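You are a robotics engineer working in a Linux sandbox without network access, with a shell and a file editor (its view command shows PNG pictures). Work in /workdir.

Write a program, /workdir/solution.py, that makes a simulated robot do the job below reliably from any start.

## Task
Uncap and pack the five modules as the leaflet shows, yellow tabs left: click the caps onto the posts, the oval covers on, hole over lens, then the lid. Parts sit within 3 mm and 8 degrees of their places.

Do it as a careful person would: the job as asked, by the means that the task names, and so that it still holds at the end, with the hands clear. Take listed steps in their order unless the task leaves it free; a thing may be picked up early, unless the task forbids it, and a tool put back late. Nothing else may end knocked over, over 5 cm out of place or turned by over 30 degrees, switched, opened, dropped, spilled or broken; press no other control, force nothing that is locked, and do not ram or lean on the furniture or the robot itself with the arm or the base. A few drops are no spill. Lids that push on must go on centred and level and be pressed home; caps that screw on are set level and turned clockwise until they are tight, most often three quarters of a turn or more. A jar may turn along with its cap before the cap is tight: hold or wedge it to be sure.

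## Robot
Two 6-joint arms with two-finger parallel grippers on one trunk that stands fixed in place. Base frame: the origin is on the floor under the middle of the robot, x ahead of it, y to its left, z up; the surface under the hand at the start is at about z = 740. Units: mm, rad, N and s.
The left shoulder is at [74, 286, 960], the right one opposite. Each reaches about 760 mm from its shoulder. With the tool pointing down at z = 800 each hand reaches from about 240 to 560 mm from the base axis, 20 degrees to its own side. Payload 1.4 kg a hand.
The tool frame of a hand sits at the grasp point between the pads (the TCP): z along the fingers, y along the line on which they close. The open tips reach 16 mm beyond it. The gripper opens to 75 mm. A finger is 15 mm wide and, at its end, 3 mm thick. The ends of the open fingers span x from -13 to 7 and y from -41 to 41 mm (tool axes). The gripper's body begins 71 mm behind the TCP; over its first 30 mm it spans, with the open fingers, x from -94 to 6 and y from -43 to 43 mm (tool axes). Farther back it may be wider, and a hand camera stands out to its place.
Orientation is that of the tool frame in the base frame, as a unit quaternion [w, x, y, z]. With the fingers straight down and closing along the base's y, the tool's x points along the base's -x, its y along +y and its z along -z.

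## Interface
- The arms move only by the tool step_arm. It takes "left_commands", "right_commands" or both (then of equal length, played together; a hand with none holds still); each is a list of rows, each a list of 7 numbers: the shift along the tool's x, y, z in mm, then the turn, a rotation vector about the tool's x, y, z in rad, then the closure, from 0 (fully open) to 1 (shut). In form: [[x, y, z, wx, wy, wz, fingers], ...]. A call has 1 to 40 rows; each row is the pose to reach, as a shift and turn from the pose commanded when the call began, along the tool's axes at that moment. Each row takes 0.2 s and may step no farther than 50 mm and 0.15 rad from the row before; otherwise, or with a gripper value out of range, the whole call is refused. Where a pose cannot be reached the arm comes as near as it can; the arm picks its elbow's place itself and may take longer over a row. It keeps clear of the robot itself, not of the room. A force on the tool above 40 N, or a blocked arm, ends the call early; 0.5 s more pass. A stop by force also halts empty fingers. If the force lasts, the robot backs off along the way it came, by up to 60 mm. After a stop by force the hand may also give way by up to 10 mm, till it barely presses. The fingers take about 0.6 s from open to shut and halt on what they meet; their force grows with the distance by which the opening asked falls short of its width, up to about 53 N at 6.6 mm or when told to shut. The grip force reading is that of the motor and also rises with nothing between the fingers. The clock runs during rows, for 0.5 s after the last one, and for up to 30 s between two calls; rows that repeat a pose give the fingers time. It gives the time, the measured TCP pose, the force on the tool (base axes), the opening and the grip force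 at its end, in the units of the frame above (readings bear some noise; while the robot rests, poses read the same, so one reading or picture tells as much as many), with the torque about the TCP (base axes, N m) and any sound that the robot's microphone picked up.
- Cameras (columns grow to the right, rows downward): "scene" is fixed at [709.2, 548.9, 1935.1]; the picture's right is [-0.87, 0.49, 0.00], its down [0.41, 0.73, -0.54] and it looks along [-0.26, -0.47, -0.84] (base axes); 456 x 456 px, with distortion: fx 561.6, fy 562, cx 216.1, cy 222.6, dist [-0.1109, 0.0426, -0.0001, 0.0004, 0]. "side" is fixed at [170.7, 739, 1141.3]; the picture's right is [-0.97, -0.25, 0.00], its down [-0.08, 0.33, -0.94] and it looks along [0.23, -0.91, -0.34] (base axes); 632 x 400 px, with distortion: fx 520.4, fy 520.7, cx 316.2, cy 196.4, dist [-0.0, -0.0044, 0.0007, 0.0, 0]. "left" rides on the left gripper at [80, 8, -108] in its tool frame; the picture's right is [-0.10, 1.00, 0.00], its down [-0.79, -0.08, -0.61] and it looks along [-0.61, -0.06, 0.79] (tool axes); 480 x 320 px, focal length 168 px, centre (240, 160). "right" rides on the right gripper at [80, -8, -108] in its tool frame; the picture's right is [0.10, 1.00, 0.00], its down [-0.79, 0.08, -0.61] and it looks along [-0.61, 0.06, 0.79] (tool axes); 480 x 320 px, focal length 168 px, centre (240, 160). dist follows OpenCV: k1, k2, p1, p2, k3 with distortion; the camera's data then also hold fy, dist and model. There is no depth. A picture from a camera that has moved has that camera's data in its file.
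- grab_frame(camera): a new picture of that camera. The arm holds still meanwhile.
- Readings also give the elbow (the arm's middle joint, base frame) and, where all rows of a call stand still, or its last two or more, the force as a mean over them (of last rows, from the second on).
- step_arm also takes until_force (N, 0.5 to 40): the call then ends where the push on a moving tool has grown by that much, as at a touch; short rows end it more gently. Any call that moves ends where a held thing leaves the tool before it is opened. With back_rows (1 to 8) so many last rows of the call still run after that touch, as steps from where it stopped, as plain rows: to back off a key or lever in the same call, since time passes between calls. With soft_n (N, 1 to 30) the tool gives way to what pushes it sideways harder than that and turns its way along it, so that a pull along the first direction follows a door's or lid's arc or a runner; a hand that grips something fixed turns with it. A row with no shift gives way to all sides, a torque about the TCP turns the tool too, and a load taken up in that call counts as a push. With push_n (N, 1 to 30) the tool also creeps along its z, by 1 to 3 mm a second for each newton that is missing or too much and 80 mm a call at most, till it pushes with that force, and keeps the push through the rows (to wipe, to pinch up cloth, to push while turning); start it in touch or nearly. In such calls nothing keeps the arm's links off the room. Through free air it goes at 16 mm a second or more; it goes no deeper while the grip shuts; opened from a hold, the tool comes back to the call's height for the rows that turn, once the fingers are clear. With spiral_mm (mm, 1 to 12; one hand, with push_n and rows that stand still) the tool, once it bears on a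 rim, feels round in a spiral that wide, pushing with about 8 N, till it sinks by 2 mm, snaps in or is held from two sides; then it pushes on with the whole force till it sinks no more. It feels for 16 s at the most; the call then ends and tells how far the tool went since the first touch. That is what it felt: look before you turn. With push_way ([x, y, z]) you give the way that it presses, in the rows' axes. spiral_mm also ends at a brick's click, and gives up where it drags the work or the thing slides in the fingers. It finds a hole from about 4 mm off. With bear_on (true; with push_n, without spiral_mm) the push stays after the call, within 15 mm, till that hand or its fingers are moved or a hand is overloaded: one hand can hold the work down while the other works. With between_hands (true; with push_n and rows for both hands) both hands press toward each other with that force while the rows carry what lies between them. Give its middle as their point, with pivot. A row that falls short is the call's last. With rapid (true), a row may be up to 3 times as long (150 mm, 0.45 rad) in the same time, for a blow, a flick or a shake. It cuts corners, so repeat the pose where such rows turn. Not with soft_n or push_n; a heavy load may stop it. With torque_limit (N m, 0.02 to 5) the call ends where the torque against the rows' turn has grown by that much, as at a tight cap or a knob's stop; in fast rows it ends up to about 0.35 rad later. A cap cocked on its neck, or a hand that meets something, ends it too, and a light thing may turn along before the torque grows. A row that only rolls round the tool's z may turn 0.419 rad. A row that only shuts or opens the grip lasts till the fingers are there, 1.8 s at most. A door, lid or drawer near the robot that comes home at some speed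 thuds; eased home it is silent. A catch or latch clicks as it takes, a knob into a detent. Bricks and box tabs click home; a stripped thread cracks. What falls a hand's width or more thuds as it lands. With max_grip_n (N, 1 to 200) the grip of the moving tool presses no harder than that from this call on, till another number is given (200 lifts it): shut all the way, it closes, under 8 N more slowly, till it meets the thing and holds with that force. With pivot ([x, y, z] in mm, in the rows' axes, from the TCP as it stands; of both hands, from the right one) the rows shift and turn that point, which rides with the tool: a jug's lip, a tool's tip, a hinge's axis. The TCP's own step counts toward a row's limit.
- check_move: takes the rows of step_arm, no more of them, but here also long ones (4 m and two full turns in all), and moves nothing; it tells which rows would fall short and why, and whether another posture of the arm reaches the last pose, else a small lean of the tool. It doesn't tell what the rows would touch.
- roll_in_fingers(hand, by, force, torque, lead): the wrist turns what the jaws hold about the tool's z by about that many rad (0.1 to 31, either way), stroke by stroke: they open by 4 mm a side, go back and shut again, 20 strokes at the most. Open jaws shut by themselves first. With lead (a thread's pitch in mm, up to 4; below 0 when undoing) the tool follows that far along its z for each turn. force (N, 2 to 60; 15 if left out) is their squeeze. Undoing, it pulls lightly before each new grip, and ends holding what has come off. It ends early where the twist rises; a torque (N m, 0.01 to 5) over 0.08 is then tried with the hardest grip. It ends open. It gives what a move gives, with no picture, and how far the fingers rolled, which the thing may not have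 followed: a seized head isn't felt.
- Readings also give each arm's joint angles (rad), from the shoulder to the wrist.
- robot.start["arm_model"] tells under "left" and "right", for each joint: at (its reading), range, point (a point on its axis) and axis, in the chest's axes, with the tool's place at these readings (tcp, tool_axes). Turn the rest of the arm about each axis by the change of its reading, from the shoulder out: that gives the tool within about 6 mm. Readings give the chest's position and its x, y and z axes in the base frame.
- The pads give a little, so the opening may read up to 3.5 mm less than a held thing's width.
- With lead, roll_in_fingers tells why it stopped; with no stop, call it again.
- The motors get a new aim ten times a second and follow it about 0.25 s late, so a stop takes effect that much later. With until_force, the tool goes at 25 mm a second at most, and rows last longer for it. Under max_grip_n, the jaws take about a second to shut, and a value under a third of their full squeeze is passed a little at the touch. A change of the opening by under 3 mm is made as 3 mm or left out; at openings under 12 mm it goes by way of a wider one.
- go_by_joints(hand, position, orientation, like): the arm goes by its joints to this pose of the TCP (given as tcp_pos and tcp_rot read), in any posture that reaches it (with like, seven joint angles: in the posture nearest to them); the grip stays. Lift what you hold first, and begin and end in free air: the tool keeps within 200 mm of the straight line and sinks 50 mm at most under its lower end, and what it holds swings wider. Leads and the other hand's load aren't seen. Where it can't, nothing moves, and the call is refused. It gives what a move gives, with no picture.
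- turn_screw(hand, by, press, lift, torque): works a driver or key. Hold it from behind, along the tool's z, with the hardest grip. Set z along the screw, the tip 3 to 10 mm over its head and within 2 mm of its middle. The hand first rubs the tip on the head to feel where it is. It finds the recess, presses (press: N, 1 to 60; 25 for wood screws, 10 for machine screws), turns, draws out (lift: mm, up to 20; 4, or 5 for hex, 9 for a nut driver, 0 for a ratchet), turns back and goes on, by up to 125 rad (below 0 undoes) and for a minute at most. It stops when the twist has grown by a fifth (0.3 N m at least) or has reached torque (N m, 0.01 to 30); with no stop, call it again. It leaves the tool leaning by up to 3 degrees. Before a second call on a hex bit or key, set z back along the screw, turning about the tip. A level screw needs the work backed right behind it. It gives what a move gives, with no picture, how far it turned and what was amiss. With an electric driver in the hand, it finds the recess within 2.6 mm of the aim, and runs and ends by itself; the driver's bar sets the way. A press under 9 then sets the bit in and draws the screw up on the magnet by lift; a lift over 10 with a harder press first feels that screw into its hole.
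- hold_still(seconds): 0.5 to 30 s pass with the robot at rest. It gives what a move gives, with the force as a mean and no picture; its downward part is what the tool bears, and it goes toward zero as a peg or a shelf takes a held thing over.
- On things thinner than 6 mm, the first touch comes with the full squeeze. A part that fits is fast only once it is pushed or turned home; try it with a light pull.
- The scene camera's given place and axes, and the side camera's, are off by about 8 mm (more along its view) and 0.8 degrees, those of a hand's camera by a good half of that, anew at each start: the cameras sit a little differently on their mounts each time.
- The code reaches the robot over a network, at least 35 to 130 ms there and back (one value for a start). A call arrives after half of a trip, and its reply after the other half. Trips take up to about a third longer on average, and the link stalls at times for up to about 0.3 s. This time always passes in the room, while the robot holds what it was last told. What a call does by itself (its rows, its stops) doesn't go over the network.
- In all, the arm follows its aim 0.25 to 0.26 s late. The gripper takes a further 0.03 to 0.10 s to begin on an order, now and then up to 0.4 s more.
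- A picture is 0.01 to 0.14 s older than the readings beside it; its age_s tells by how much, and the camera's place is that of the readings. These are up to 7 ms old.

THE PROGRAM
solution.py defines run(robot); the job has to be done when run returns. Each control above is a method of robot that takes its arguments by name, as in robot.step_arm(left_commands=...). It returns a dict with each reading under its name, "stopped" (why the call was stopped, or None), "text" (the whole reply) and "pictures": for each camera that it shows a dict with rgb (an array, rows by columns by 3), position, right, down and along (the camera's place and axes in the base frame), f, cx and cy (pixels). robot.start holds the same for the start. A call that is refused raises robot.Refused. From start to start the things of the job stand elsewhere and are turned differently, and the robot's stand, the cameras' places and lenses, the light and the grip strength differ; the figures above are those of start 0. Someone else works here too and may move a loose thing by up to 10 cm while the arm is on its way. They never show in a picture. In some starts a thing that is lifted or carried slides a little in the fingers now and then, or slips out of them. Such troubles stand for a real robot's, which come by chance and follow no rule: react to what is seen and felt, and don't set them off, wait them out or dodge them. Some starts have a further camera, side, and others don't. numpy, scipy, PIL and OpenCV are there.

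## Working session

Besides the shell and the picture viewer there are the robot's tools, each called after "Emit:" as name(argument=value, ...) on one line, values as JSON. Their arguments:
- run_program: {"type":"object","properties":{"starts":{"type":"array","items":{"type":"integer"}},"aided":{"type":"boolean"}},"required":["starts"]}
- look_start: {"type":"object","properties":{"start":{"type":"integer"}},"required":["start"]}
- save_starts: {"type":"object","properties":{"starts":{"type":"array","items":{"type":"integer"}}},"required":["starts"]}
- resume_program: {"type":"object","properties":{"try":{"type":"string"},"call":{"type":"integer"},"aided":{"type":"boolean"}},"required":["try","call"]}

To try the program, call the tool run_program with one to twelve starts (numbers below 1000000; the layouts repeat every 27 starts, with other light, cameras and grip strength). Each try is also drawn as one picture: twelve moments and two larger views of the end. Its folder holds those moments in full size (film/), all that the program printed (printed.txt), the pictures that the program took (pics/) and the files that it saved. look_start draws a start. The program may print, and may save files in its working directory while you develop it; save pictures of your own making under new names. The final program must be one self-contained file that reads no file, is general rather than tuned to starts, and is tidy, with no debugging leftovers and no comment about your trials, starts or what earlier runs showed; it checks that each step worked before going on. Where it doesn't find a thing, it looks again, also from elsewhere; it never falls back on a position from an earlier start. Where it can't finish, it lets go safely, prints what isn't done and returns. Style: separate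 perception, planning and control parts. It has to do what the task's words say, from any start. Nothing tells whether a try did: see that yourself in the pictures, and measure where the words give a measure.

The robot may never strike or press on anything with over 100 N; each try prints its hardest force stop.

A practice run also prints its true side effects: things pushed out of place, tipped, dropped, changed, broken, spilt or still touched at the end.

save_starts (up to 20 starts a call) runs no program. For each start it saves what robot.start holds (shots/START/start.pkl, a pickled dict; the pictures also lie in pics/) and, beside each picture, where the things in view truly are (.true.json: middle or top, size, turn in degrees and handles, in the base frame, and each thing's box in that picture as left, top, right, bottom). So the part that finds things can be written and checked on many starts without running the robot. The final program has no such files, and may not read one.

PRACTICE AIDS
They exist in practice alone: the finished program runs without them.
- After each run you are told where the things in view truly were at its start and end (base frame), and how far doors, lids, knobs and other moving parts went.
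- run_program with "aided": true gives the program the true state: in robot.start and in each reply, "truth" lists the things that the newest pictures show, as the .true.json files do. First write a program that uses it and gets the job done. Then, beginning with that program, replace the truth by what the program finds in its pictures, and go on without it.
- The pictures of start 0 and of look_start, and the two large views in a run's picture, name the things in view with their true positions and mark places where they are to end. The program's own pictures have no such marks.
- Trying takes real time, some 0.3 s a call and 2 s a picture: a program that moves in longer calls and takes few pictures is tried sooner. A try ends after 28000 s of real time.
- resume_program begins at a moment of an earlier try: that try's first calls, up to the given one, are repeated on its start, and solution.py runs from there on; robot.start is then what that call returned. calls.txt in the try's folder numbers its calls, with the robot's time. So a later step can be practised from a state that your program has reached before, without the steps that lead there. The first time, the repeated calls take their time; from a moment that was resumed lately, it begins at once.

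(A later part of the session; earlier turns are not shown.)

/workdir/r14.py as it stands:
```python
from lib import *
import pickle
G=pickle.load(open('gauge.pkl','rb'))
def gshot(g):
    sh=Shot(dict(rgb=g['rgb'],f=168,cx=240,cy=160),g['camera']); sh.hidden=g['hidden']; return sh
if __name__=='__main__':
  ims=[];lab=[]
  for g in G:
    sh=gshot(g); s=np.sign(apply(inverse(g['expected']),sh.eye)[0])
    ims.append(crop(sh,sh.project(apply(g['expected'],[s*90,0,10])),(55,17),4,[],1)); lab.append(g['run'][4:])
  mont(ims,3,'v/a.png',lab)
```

View /workdir/v/a.png

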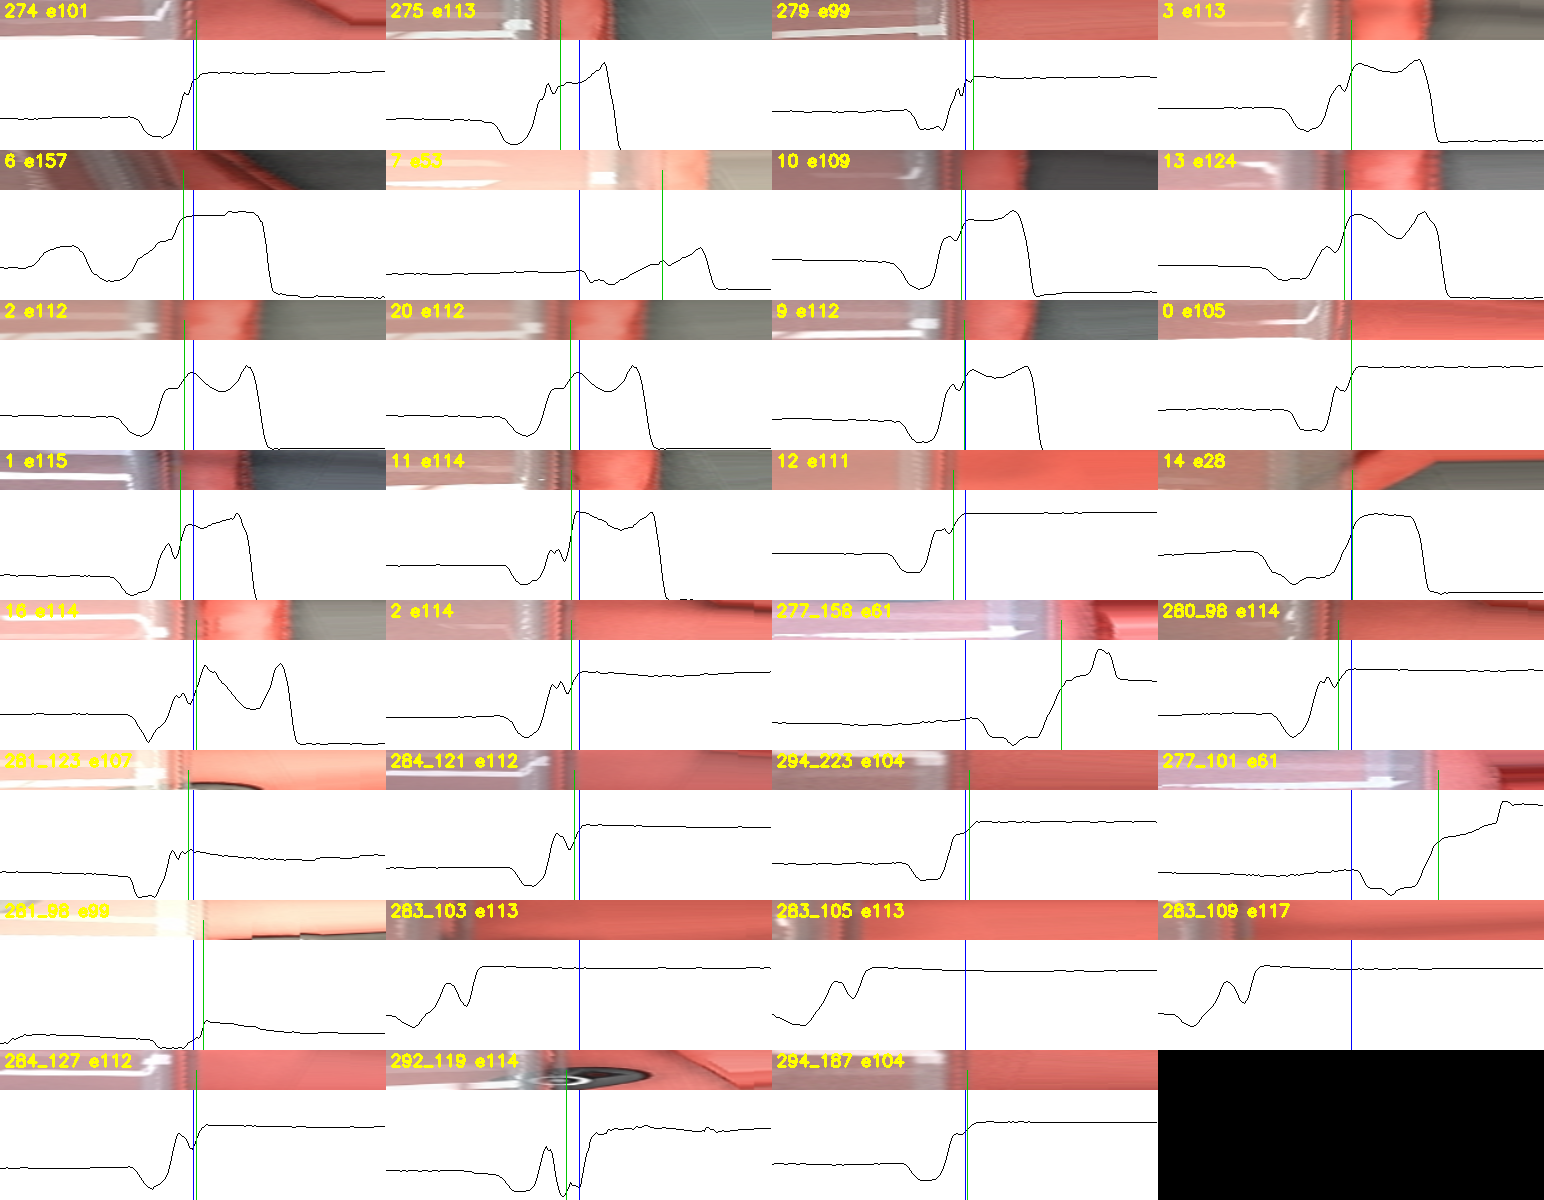

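```bash
cd /workdir && wc -l src/*.py && cat s5.py && cat r20.py && cat s4.py
```

```text
   202 src/a_geometry.py
   322 src/b_shapes.py
   370 src/c_vision.py
   325 src/d_scene.py
   436 src/e_plan.py
   339 src/f_arm.py
   567 src/g_skills.py
   314 src/h_job.py
    63 src/z_dev.py
  2938 total
from r14 import *
class Sides(Part):
    def __init__(s,shape): s.shape=shape; s.corners=shape.corners
    def edges(s,eye):
        P,t,c,p=s.shape.edges(eye); k=(np.abs(t[:,0])>0.95)&(np.abs(P[:,0])<72); return P[k],t[k],c[k],p[k]
BODY=Solid(stack(rounded_box(92.0, 24.4, 2.0, 1.5), [(1.75, 19.2), (0.45, 18.6), (0, 10), (0, -0.5)]), 160, TINT)
SIDES=Sides(BODY)
def prof(g):
    sh=gshot(g); T=g['expected']
    f=fit_shape(sh,SIDES,T,[0.01,0.3,2.5,0.01,0.02,0.015],reaches=(3,2,1.5),faintest=2.5); T=f.pose
    eye=apply(inverse(T),sh.eye); s=np.sign(eye[0]); shifts=span(24,.25)
    ed=np.array([(92,-0.5),(92,10),(91.55,18.6)])
    X=ed[None,:,0]+shifts[:,None]; ang=(X-abs(eye[0]))/(eye[2]-ed[:,1]); k=ang.argmax(1)
    P=np.zeros((len(shifts),33,3)); P[...,0]=s*X[np.arange(len(k)),k][:,None]; P[...,1]=span(16,1); P[...,2]=ed[k,1][:,None]
    uv=sh.project(apply(T,P)); return shifts,sample(sh.rgb,uv),sample(sh.channels[TINT],uv),sh.sees(uv),f,s,eye
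if __name__=='__main__':
    ims=[];lab=[]
    for g in G:
        shifts,rgb,t,seen,f,s,eye=prof(g)
        im=np.full((150,len(shifts)*2,3),255,np.uint8); im[:40]=cv2.resize(rgb.clip(0,255).transpose(1,0,2)[...,::-1].astype(np.uint8),(len(shifts)*2,40))
        m=np.median(t,1); cv2.polylines(im,[np.int32(np.c_[2*np.arange(len(m)),148-m*120])],False,(0,0,0),1)
        cv2.line(im,(len(shifts),40),(len(shifts),150),(255,0,0),1)
        import io,contextlib
        with contextlib.redirect_stdout(io.StringIO()): T=gauge_lid(gshot(g),g['expected'])
        if T is not None:
            x=s*(inverse(f.pose)@T)[0,3]; cv2.line(im,(int(len(shifts)+x*8),20),(int(len(shifts)+x*8),150),(0,200,0),1)
        ims.append(im); lab.append('%s e%.0f'%(g['run'][4:].replace('start',''),abs(eye[0])))
        print(g['run'],'%.2f'%f.share,f.matched,pose_step(inverse(g['expected'])@f.pose)/[1,1,1,DEG,DEG,DEG])
    mont(ims,4,'v/a.png',lab)
from r14 import *
for g in G:
    print(g['run'],end=' '); T=gauge_lid(gshot(g),g['expected'])
from lib import *
import pickle
G=pickle.load(open('gauge.pkl','rb')); have={g['run'] for g in G}
import sys
for run in sys.argv[1:]:
    Lg={e['n']:e for e in loadlog(run)}
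    for f in loadfits(run):
        name='%s_%d'%(run,f['n'])
        if f['by']=='gauge_lid' and name not in have:
            job=None
            sh=f.shot(); e=Lg[f['n']]; (side,p),=e['reply']['pictures'].items()
            line=[l for l in open(f'runs/{run}/dev.txt') if l.startswith('    gauge ')]
            k=[g['n'] for g in loadfits(run) if g['by']=='gauge_lid'].index(f['n']); shift=float(line[k].split()[1])
            if run[:3] in('046','048') and k>0 and '283' not in run: continue
            G.append(dict(run=name,rgb=p['rgb'],camera=sh.camera,hidden=sh.hidden,expected=f['start']@pose([-shift,0,0])))
pickle.dump(G,open('gauge.pkl','wb')); print(len(G),[g['run'] for g in G])
```

```bash
cd /workdir && cat src/c_vision.py
```

```text
# ======================================================================================
# Perception: pictures, and fitting shapes to them
# ======================================================================================

GAMMA = 2.2


def shade(light):
    """The picture's value for an amount of light."""
    return 255 * np.maximum(light, 0) ** (1 / GAMMA)


def sample(image, uv):
    """The image's values at any array of pixel positions."""
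    flat = np.asarray(uv, np.float32).reshape(-1, 2)
    padded = np.zeros((-(-len(flat) // 1024) * 1024, 2), np.float32)
    padded[:len(flat)] = flat
    if not len(flat):
        return np.zeros(np.shape(uv)[:-1] + image.shape[2:], image.dtype)
    values = cv2.remap(image, padded.reshape(-1, 1024, 2), None, cv2.INTER_CUBIC, borderMode=cv2.BORDER_REPLICATE)
    return values.reshape((-1,) + image.shape[2:])[:len(flat)].reshape(np.shape(uv)[:-1] + image.shape[2:])


def picture_pose(picture):
    return pose(picture["position"], nearest_rotation(np.transpose([picture[k] for k in ("right", "down", "along")])))


class Shot:
    """A picture without distortion, the pose of its camera, and the pixels that are hidden."""

    def __init__(self, picture, camera=None):
        self.camera = picture_pose(picture) if camera is None else camera
        self.focal = np.array([picture["f"], picture.get("fy", picture["f"])])
        self.centre = np.array([picture["cx"], picture["cy"]]) - 0.5
        rgb = np.ascontiguousarray(picture["rgb"], np.uint8)
        if "dist" in picture:
            matrix = np.array([[self.focal[0], 0, self.centre[0]], [0, self.focal[1], self.centre[1]], [0, 0, 1]])
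            rgb = cv2.undistort(rgb, matrix, np.array(picture["dist"], float))
        self.rgb = rgb.astype(np.float32)
        light = (self.rgb / 255) ** GAMMA
        red, green, blue = np.moveaxis(light, -1, 0)
        self.channels = [light.mean(2), blue.copy(), light.max(2), red - green, green - blue + 0.005, (red - green) / (red + green + 0.01)]
        self.hidden = np.zeros(rgb.shape[:2], np.uint8)
        self.blurred = {}

    def smooth(self, channel, blur):
        if (channel, blur) not in self.blurred:
            self.blurred[channel, blur] = cv2.GaussianBlur(np.log(shade(self.channels[channel]) + 15), (0, 0), blur)
        return self.blurred[channel, blur]

    @property
    def eye(self):
        return self.camera[:3, 3]

    def pixels(self, local):
        return local[..., :2] / np.maximum(local[..., 2:], 0.1) * self.focal + self.centre

    def project(self, points):
        return self.pixels(apply(inverse(self.camera), points))

    def on_plane(self, uv, height):
        local = (np.asarray(uv, float) - self.centre) / self.focal
        rays = np.concatenate([local, np.ones(local.shape[:-1] + (1,))], -1) @ self.camera[:3, :3].T
        return self.eye + rays * (height - self.eye[2]) / np.minimum(rays[..., 2:], -1e-3)

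    def masked(self, hulls, margin=2):
        """The same shot with these convex bodies hidden as well."""
        shot = Shot.__new__(Shot)
        shot.__dict__.update(self.__dict__)
        mask = np.zeros_like(self.hidden)
        for hull in hulls:
            local = apply(inverse(self.camera), hull)
            if local[:, 2].max() > 5:
                uv = np.round(np.clip(self.pixels(local), -4000, 4000)).astype(np.int32)
                cv2.fillConvexPoly(mask, cv2.convexHull(uv), 1)
        if margin:
            mask = cv2.dilate(mask, cv2.getStructuringElement(cv2.MORPH_ELLIPSE, (2 * margin + 1,) * 2))
        shot.hidden = self.hidden | mask
        return shot

    def sees(self, uv):
        ij = np.round(uv).astype(int)
        size = np.array(self.hidden.shape[::-1])
        inside = ((ij >= 3) & (ij < size - 3)).all(-1)
        ij = np.clip(ij, 0, size - 1)
        return inside & (self.hidden[ij[..., 1], ij[..., 0]] == 0)

    def share_seen(self, shape, frame):
        points = shape.edges(apply(inverse(frame), self.eye))[0]
        return self.sees(self.project(apply(frame, points))).sum() / max(len(points), 1)

    def edge_pixels(self, frame, points, tangents):
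        """Where edges of a thing at this pose (or these poses) lie, and their outward normals."""
        relative = inverse(self.camera) @ frame
        local = apply(relative, points)
        normal = np.cross(local, tangents @ np.swapaxes(relative[..., :3, :3], -1, -2))[..., :2]
        return self.pixels(local), normal / (np.linalg.norm(normal, axis=-1, keepdims=True) + 1e-9), local


def find_edges(image, uv, normals, reach, polarity):
    """The offset and the height of the clearest step in brightness along each normal."""
    offsets = np.arange(-reach - 1, reach + 1.01, 0.5)
    lines = uv[:, None] + offsets[:, None] * normals[:, None]
    sideways = (normals[:, ::-1] * [1, -1])[:, None]
    profile = sample(image, np.stack([lines - sideways, lines, lines + sideways])).mean(0)
    slope, offsets = profile[:, 2:] - profile[:, :-2], offsets[1:-1]
    slope = np.where(polarity[:, None] == EITHER, np.abs(slope), slope * polarity[:, None])
    height = np.abs(shade(profile[:, 2:]) - shade(profile[:, :-2])) * (slope > 0)
    peak = np.zeros(slope.shape, bool)
    peak[:, 1:-1] = (slope[:, 1:-1] >= slope[:, :-2]) & (slope[:, 1:-1] > slope[:, 2:])
    merit = np.where(peak, height, 0) * np.exp(-0.5 * (offsets / reach) ** 2)
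    k, rows = merit.argmax(1).clip(1, len(offsets) - 2), np.arange(len(uv))
    before, best, after = slope[rows, k - 1], slope[rows, k], slope[rows, k + 1]
    found = merit.max(1) > 0
    offset = offsets[k] + 0.25 * (before - after) / np.minimum(before - 2 * best + after, -1e-12)
    return np.where(found, offset, 0), np.where(found, height[rows, k], 0)


def contrast(shot, shape, frames, blur=1.2, limit=0.4):
    """For each pose, how well the shape's edges lie on steps in brightness."""
    eye = apply(inverse(frames[len(frames) // 2]), shot.eye)
    (points, tangents, channel, polarity), scores = shape.edges(eye), []
    for first in range(0, len(frames), 1000):
        uv, normals, _ = shot.edge_pixels(frames[first:first + 1000], points, tangents)
        steps = np.zeros(uv.shape[:2], np.float32)
        for k in np.unique(channel):
            image = shot.smooth(k, blur)
            here, stride = uv[:, channel == k], normals[:, channel == k] * 1.3 * blur
            steps[:, channel == k] = sample(image, here + stride) - sample(image, here - stride)
        steps = np.clip(np.where(polarity == EITHER, np.abs(steps), steps * polarity), -limit, limit)
        seen = shot.sees(uv)
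        scores.append((steps * seen).sum(1) / np.maximum(seen.sum(1), 0.5 * len(points) + 1))
    return np.concatenate(scores)


def best_pose(shot, shape, frames, **options):
    return frames[contrast(shot, shape, frames, **options).argmax()]


def search_near(shots, shape, frame, reach, turns=(0.0,), step=1.0, **options):
    """The best contrast of a shape that is shifted and turned on its floor, and its pose there."""
    shifts, found = pose(grid(span(reach, step), span(reach, step), [0])), []
    for turn in turns:
        frames = frame @ shifts @ flat_pose(0, 0, 0, turn)
        scores = np.mean([contrast(shot, shape, frames, **options) for shot in shots], axis=0)
        found.append((scores.max(), frames[scores.argmax()]))
    return max(found, key=lambda pair: pair[0])


def slide_lid(shot, frame):
    """The pose of a lid whose sides are placed well, slid until its ends fit too."""
    steps = grid(span(102, 1.5), span(2, 1), [0])
    scores = sum(contrast(shot, shape, frame @ pose(steps), limit=0.1) for shape in (LID.shape, LID_ENDS))
    return frame @ pose(steps[(scores * (1 - np.abs(steps[:, 0]) / 600)).argmax()])


class Fit:
    """A shape's pose as found in a shot; information is about a step in the thing's own frame."""

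    def __init__(self, frame, information, matched, visible):
        self.pose, self.information, self.matched = frame, information, matched
        self.share = matched / max(visible, 1)


def fit_shape(shot, shape, start, spread, expected=None, reaches=(4, 2.5, 1.5), faintest=5.0):
    """Move a shape from the start pose onto the picture's edges.

    spread holds the standard deviations, or the covariance, of a step from the expected pose, in
    the thing's frame. A slight bloom of all bright areas over the dark ones is allowed for.
    """
    expected = start if expected is None else expected
    prior = np.diag(1 / np.square(spread)) if np.ndim(spread) == 1 else np.linalg.inv(spread)
    frame = start
    for reach in reaches:
        points, tangents, channel, polarity = shape.edges(apply(inverse(frame), shot.eye))
        uv, normals, _ = shot.edge_pixels(frame, points, tangents)
        seen = shot.sees(uv)
        offset, height = np.zeros(len(uv)), np.zeros(len(uv))
        for k in np.unique(channel[seen]):
            pick = seen & (channel == k)
            offset[pick], height[pick] = find_edges(shot.channels[k], uv[pick], normals[pick], reach, polarity[pick])
        target = uv + offset[:, None] * normals
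        clear = (height > faintest) * np.minimum(1, height / (3 * faintest))
        for scale in np.array([0.6, 0.4, 0.3, 0.3]) * reach:
            relative = inverse(shot.camera) @ frame
            local = apply(relative, points)
            error = ((shot.pixels(local) - target) * normals).sum(1)
            depth = np.maximum(local[:, 2:], 5.0)
            across = normals * shot.focal / depth
            pull = np.column_stack([across, -(across * local[:, :2] / depth).sum(1)]) @ relative[:3, :3]
            jacobian = np.hstack([pull, np.cross(points, pull)])
            weight = clear / (1 + (error / scale) ** 2) ** 2 / 0.4 ** 2
            bloom = weight * polarity / np.sqrt(weight @ polarity ** 2 + 0.15 ** -2)
            weighted = jacobian.T * weight - np.outer(jacobian.T @ bloom, bloom)
            information = weighted @ jacobian
            gradient = weighted @ error + prior @ pose_step(inverse(expected) @ frame)
            frame = frame @ step_pose(-np.linalg.solve(information + prior, gradient))
    return Fit(frame, information, int(((clear > 0) & (np.abs(error) < 0.7)).sum()), int(seen.sum()))


def gauge_lid(shot, expected):
    """The exact pose of a held lid that is seen against a red tray, or None if that is in doubt."""
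    shifts = span(16, 0.5)
    frames = expected @ pose(np.outer(shifts, [1, 0, 0]))
    scores = sum(contrast(shot, shape, frames, blur=0.7, limit=0.15) for shape in (LID_LEDGE, LID_OVER_TRAY))
    scores -= 0.004 * np.abs(shifts)
    best = scores.argmax()
    fit = fit_shape(shot, LID_OVER_TRAY, frames[best], [3, 0.3, 2, 0.01, 0.02, 0.015], reaches=(2, 1.5), faintest=2.5)
    dbg('    gauge', shifts[best], '%.3f %.3f %.2f' % (scores[best], scores[np.abs(shifts - shifts[best]) > 2].max(), fit.share))  # DEV
    return fit.pose if scores[best] > scores[np.abs(shifts - shifts[best]) > 2].max() + 0.015 and fit.share > 0.3 else None


def find_mount(picture, tool):
    """The hand camera's true pose in the tool frame, from the outline of the open fingers."""
    nominal = inverse(tool) @ picture_pose(picture)
    shot = Shot(picture, np.eye(4))
    expected = inverse(nominal)
    fingers = Fingers(75.0)
    start = best_pose(shot, fingers, pose(grid(span(10, 2), span(10, 2), span(20, 4))) @ expected, blur=1.5)
    fit = fit_shape(shot, fingers, start, [6, 6, 6, 0.006, 0.006, 0.006], expected, (4, 3, 2, 1.5))
    return inverse(fit.pose), fit.share


def blobs(mask, smallest):
    count, _, stats, centres = cv2.connectedComponentsWithStats(mask.astype(np.uint8))
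    return [(centres[k], stats[k, 4]) for k in range(1, count) if stats[k, 4] >= smallest]


def yellowness(rgb):
    red, green, blue = np.moveaxis(rgb, -1, 0)
    return (np.minimum(red, 1.15 * green) - blue) / (red + 20)


def guess_plate(shots):
    """The plate's rough pose, from its row of five yellow posts, or None."""
    row = POST_PITCH * np.arange(-2, 3)
    best, best_score = None, 2.5
    for shot in shots:
        found = [shot.on_plane(uv, TABLE_Z + 17)[:2] for uv, _ in blobs(yellowness(shot.rgb) > 0.42, 15)]
        found = np.array([xy for xy in found if 200 < xy[0] < 750 and abs(xy[1]) < 450]).reshape(-1, 2)
        for a, b in itertools.permutations(found, 2):
            gaps = round(np.linalg.norm(b - a) / POST_PITCH)
            along = (b - a) / np.linalg.norm(b - a)
            if not 2 <= gaps <= 4 or along[1] < 0.7:
                continue
            posts = a + (row[:, None] - row[0]) * (b - a) / (gaps * POST_PITCH)
            miss = np.linalg.norm(posts[:, None] - found, axis=2).min(1)
            score = np.exp(-(miss / 8) ** 2).sum() - abs(np.linalg.norm(b - a) / gaps - POST_PITCH) / 10
            if score > best_score:
                best, best_score = flat_pose(*posts[2], TABLE_Z, np.arctan2(-along[0], along[1])), score
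    return best


def search_plate(shot, shape, expected):
    """The plate's pose in a shot whose camera may be off by several degrees."""
    frame = expected
    for turn, roll, depth, step, blur in ((0.26, 0.12, 0.0, 0.02, 2.5), (0.03, 0.06, 24.0, 0.01, 1.5)):
        steps = grid([0], [0], span(depth, 8.0), span(turn, step), span(turn, step), span(roll, 2 * step))
        frame = best_pose(shot, shape, shot.camera @ step_pose(steps) @ inverse(shot.camera) @ frame, blur=blur)
    return fit_shape(shot, shape, frame, [20, 20, 20, 0.1, 0.1, 0.1], reaches=(7, 5, 3, 2, 1.5))


class Map:
    """A grid on a level plane, onto which shots are laid."""

    CELL = 2.0

    def __init__(self, low, high, height):
        xs, ys = (np.arange(a, b, self.CELL) for a, b in zip(low, high))
        self.points = grid(xs, ys, [height]).reshape(len(xs), len(ys), 3)

    def lay(self, shot, image):
        """The image's values on the grid, and where the shot has a fair view of it."""
        uv = shot.project(self.points)
        rays = shot.eye - self.points
        return sample(image, uv), shot.sees(uv) & (rays[..., 2] > 0.4 * np.linalg.norm(rays, axis=-1))

    def slopes(self, shots, channel, faint):
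        """The direction of the sharp steps in brightness that the shots agree on."""
        total, count = 0.0, 0.5
        for shot in shots:
            image, seen = self.lay(shot, shot.smooth(channel, 0.5))
            image = cv2.GaussianBlur(image, (0, 0), 1.2)
            slope = np.stack(np.gradient(image), -1)
            broad = np.linalg.norm(cv2.GaussianBlur(slope, (0, 0), 4.0), axis=-1, keepdims=True)
            seen = cv2.erode(seen.astype(np.uint8), np.ones((5, 5)))[..., None]
            total = total + seen * slope / (np.linalg.norm(slope, axis=-1, keepdims=True) + broad + faint)
            count = count + seen
        return (total / count).astype(np.float32)

    def match(self, shots, half, channel, faint, holes=(), border=0.0):
        """The best place, away from the border, for a bright rectangle with dark holes, and how well it shows."""
        slopes = self.slopes(shots, channel, faint)
        xy, normals = rounded_box(*half, 0, self.CELL)
        ends = np.abs(normals[:, 0]) > 0.5
        weights = np.where(ends, 0.4 / ends.sum(), 0.6 / (~ends).sum()) / (1 + bool(holes))
        for hole in holes:
            xy, normals = np.vstack([xy, hole.xy]), np.vstack([normals, -hole.normal])
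            weights = np.r_[weights, np.full(len(hole.xy), 0.5 / len(holes) / len(hole.xy))]
        allowed = np.minimum(self.points - self.points[0, 0], self.points[-1, -1] - self.points)[..., :2].min(-1) >= border
        size, found = int(np.hypot(*half) / self.CELL) + 2, []
        for yaw in np.arange(0, np.pi, 1.5 * DEG):
            turn = rotation(yaw * UP)[:2, :2]
            kernel = np.zeros((2 * size + 1, 2 * size + 1, 2), np.float32)
            cells = np.round(xy @ turn.T / self.CELL).astype(int) + size
            np.add.at(kernel, tuple(cells.T), -weights[:, None] * normals @ turn.T)
            score = allowed * sum(cv2.filter2D(slopes[..., k], -1, kernel[..., k], borderType=cv2.BORDER_CONSTANT) for k in (0, 1))
            x, y, _ = self.points.reshape(-1, 3)[score.argmax()]
            found.append((float(score.max()), x, y, yaw))
        score, x, y, yaw = max(found)
        return score, flat_pose(x, y, TABLE_Z, yaw)

    def dark_spots(self, shot):
        """The middles of dark patches of the size of a module or a cover."""
        image, seen = self.lay(shot, shade(shot.channels[VALUE]))
        around = cv2.medianBlur(np.clip(image, 0, 255).astype(np.uint8), 41)
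        dark = cv2.morphologyEx((image < 0.68 * around).astype(np.uint8), cv2.MORPH_CLOSE, np.ones((3, 3)))
        dark = cv2.morphologyEx(dark * seen, cv2.MORPH_OPEN, np.ones((3, 3)))
        return [self.points[int(round(row)), int(round(column))] for (column, row), area in blobs(dark, 25) if area < 420]


def match(shot, shape, start):
    """How well a small thing that stands near this pose shows, and its fit."""
    fit = fit_shape(shot, shape, start, [3, 3, 1, 1e-3, 1e-3, 0.3], reaches=(2, 1.5))
    return contrast(shot, shape, fit.pose[None], blur=0.6, limit=0.6)[0] * fit.share ** 2, fit


def tab_turn(shot, frame):
    """By how much a module's pose has to be turned for the yellow tab to be where it shows; None if it does not."""
    turns = np.arange(-np.pi, np.pi, 2 * DEG)
    frames = frame @ pose(axes=rotation(turns[:, None] * UP))
    points = apply(frames, TAB + grid([-0.3], span(3, 1.5), [-1.5, -0.5, 0.5]))
    uv, rays = shot.project(points), shot.eye - points.mean(1)
    facing = (frames[:, :3, 0] * rays).sum(1) < 0.25 * np.linalg.norm(rays, axis=1)
    yellow = yellowness(sample(shot.rgb, uv))
    scores = (yellow - np.median(yellow)).mean(1) * facing
    best = scores.argmax()
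    return turns[best] - 1.5 * DEG if scores[best] > 0.15 and shot.sees(uv[best]).mean() > 0.7 else None


def track_tab(shot, frame):
    """The pose of a module that has slid in its pocket, from its yellow tab; None if that does not show."""
    point = apply(frame, TAB)
    uv = shot.project(point) + grid(span(8, 0.4), span(8, 0.4)) * shot.focal / np.linalg.norm(shot.eye - point)
    red, green, blue = (np.maximum(sample(shot.rgb, uv), 1).T / 255) ** GAMMA
    yellow = red + green - blue * np.median((red + green) / blue)
    weights = np.clip(yellow / yellow.max() - 0.25, 0, 0.35)
    head = sample(shot.rgb, shot.project(apply(frame, grid([-3, 0, 3], [-5, 0, 5], [13, 18])))).mean(1)
    bright = np.percentile(red + green, 90)
    if yellow.max() < 0.13 * bright or not 25 < np.count_nonzero(weights) < 260 or 2 * (np.median(head) / 255) ** GAMMA > 0.16 * bright:
        return None
    return shifted(frame, shot.on_plane(weights @ uv / weights.sum(), point[2]) - point)


def turn_about_tab(shot, frame):
    """The pose of a module whose tab is placed well, turned so that its head fits too; None if that does not show."""
    turns = span(36 * DEG, DEG)
    frames = frame @ pose(TAB, rotation(turns[:, None] * UP)) @ pose(-TAB)
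    scores = contrast(shot, MODULE.seated, frames, blur=0.6, limit=1.0)
    return frames[max(scores.argmax() - 1, 0)] if scores.max() > 0.25 else None


def ring_evidence(shot, frame):
    """Above zero if a cover's white ring, which lies off its middle, is where the pose has it; below if opposite."""
    outline = fit_shape(shot, COVER_BODY, frame, [2, 2, 1, 1e-3, 1e-3, 0.1], reaches=(2, 1.5))
    rings = contrast(shot, COVER_RING, np.array([outline.pose, outline.pose @ HALF_TURN]), blur=0.6, limit=1.0)
    return (rings[0] - rings[1]) * outline.share
```

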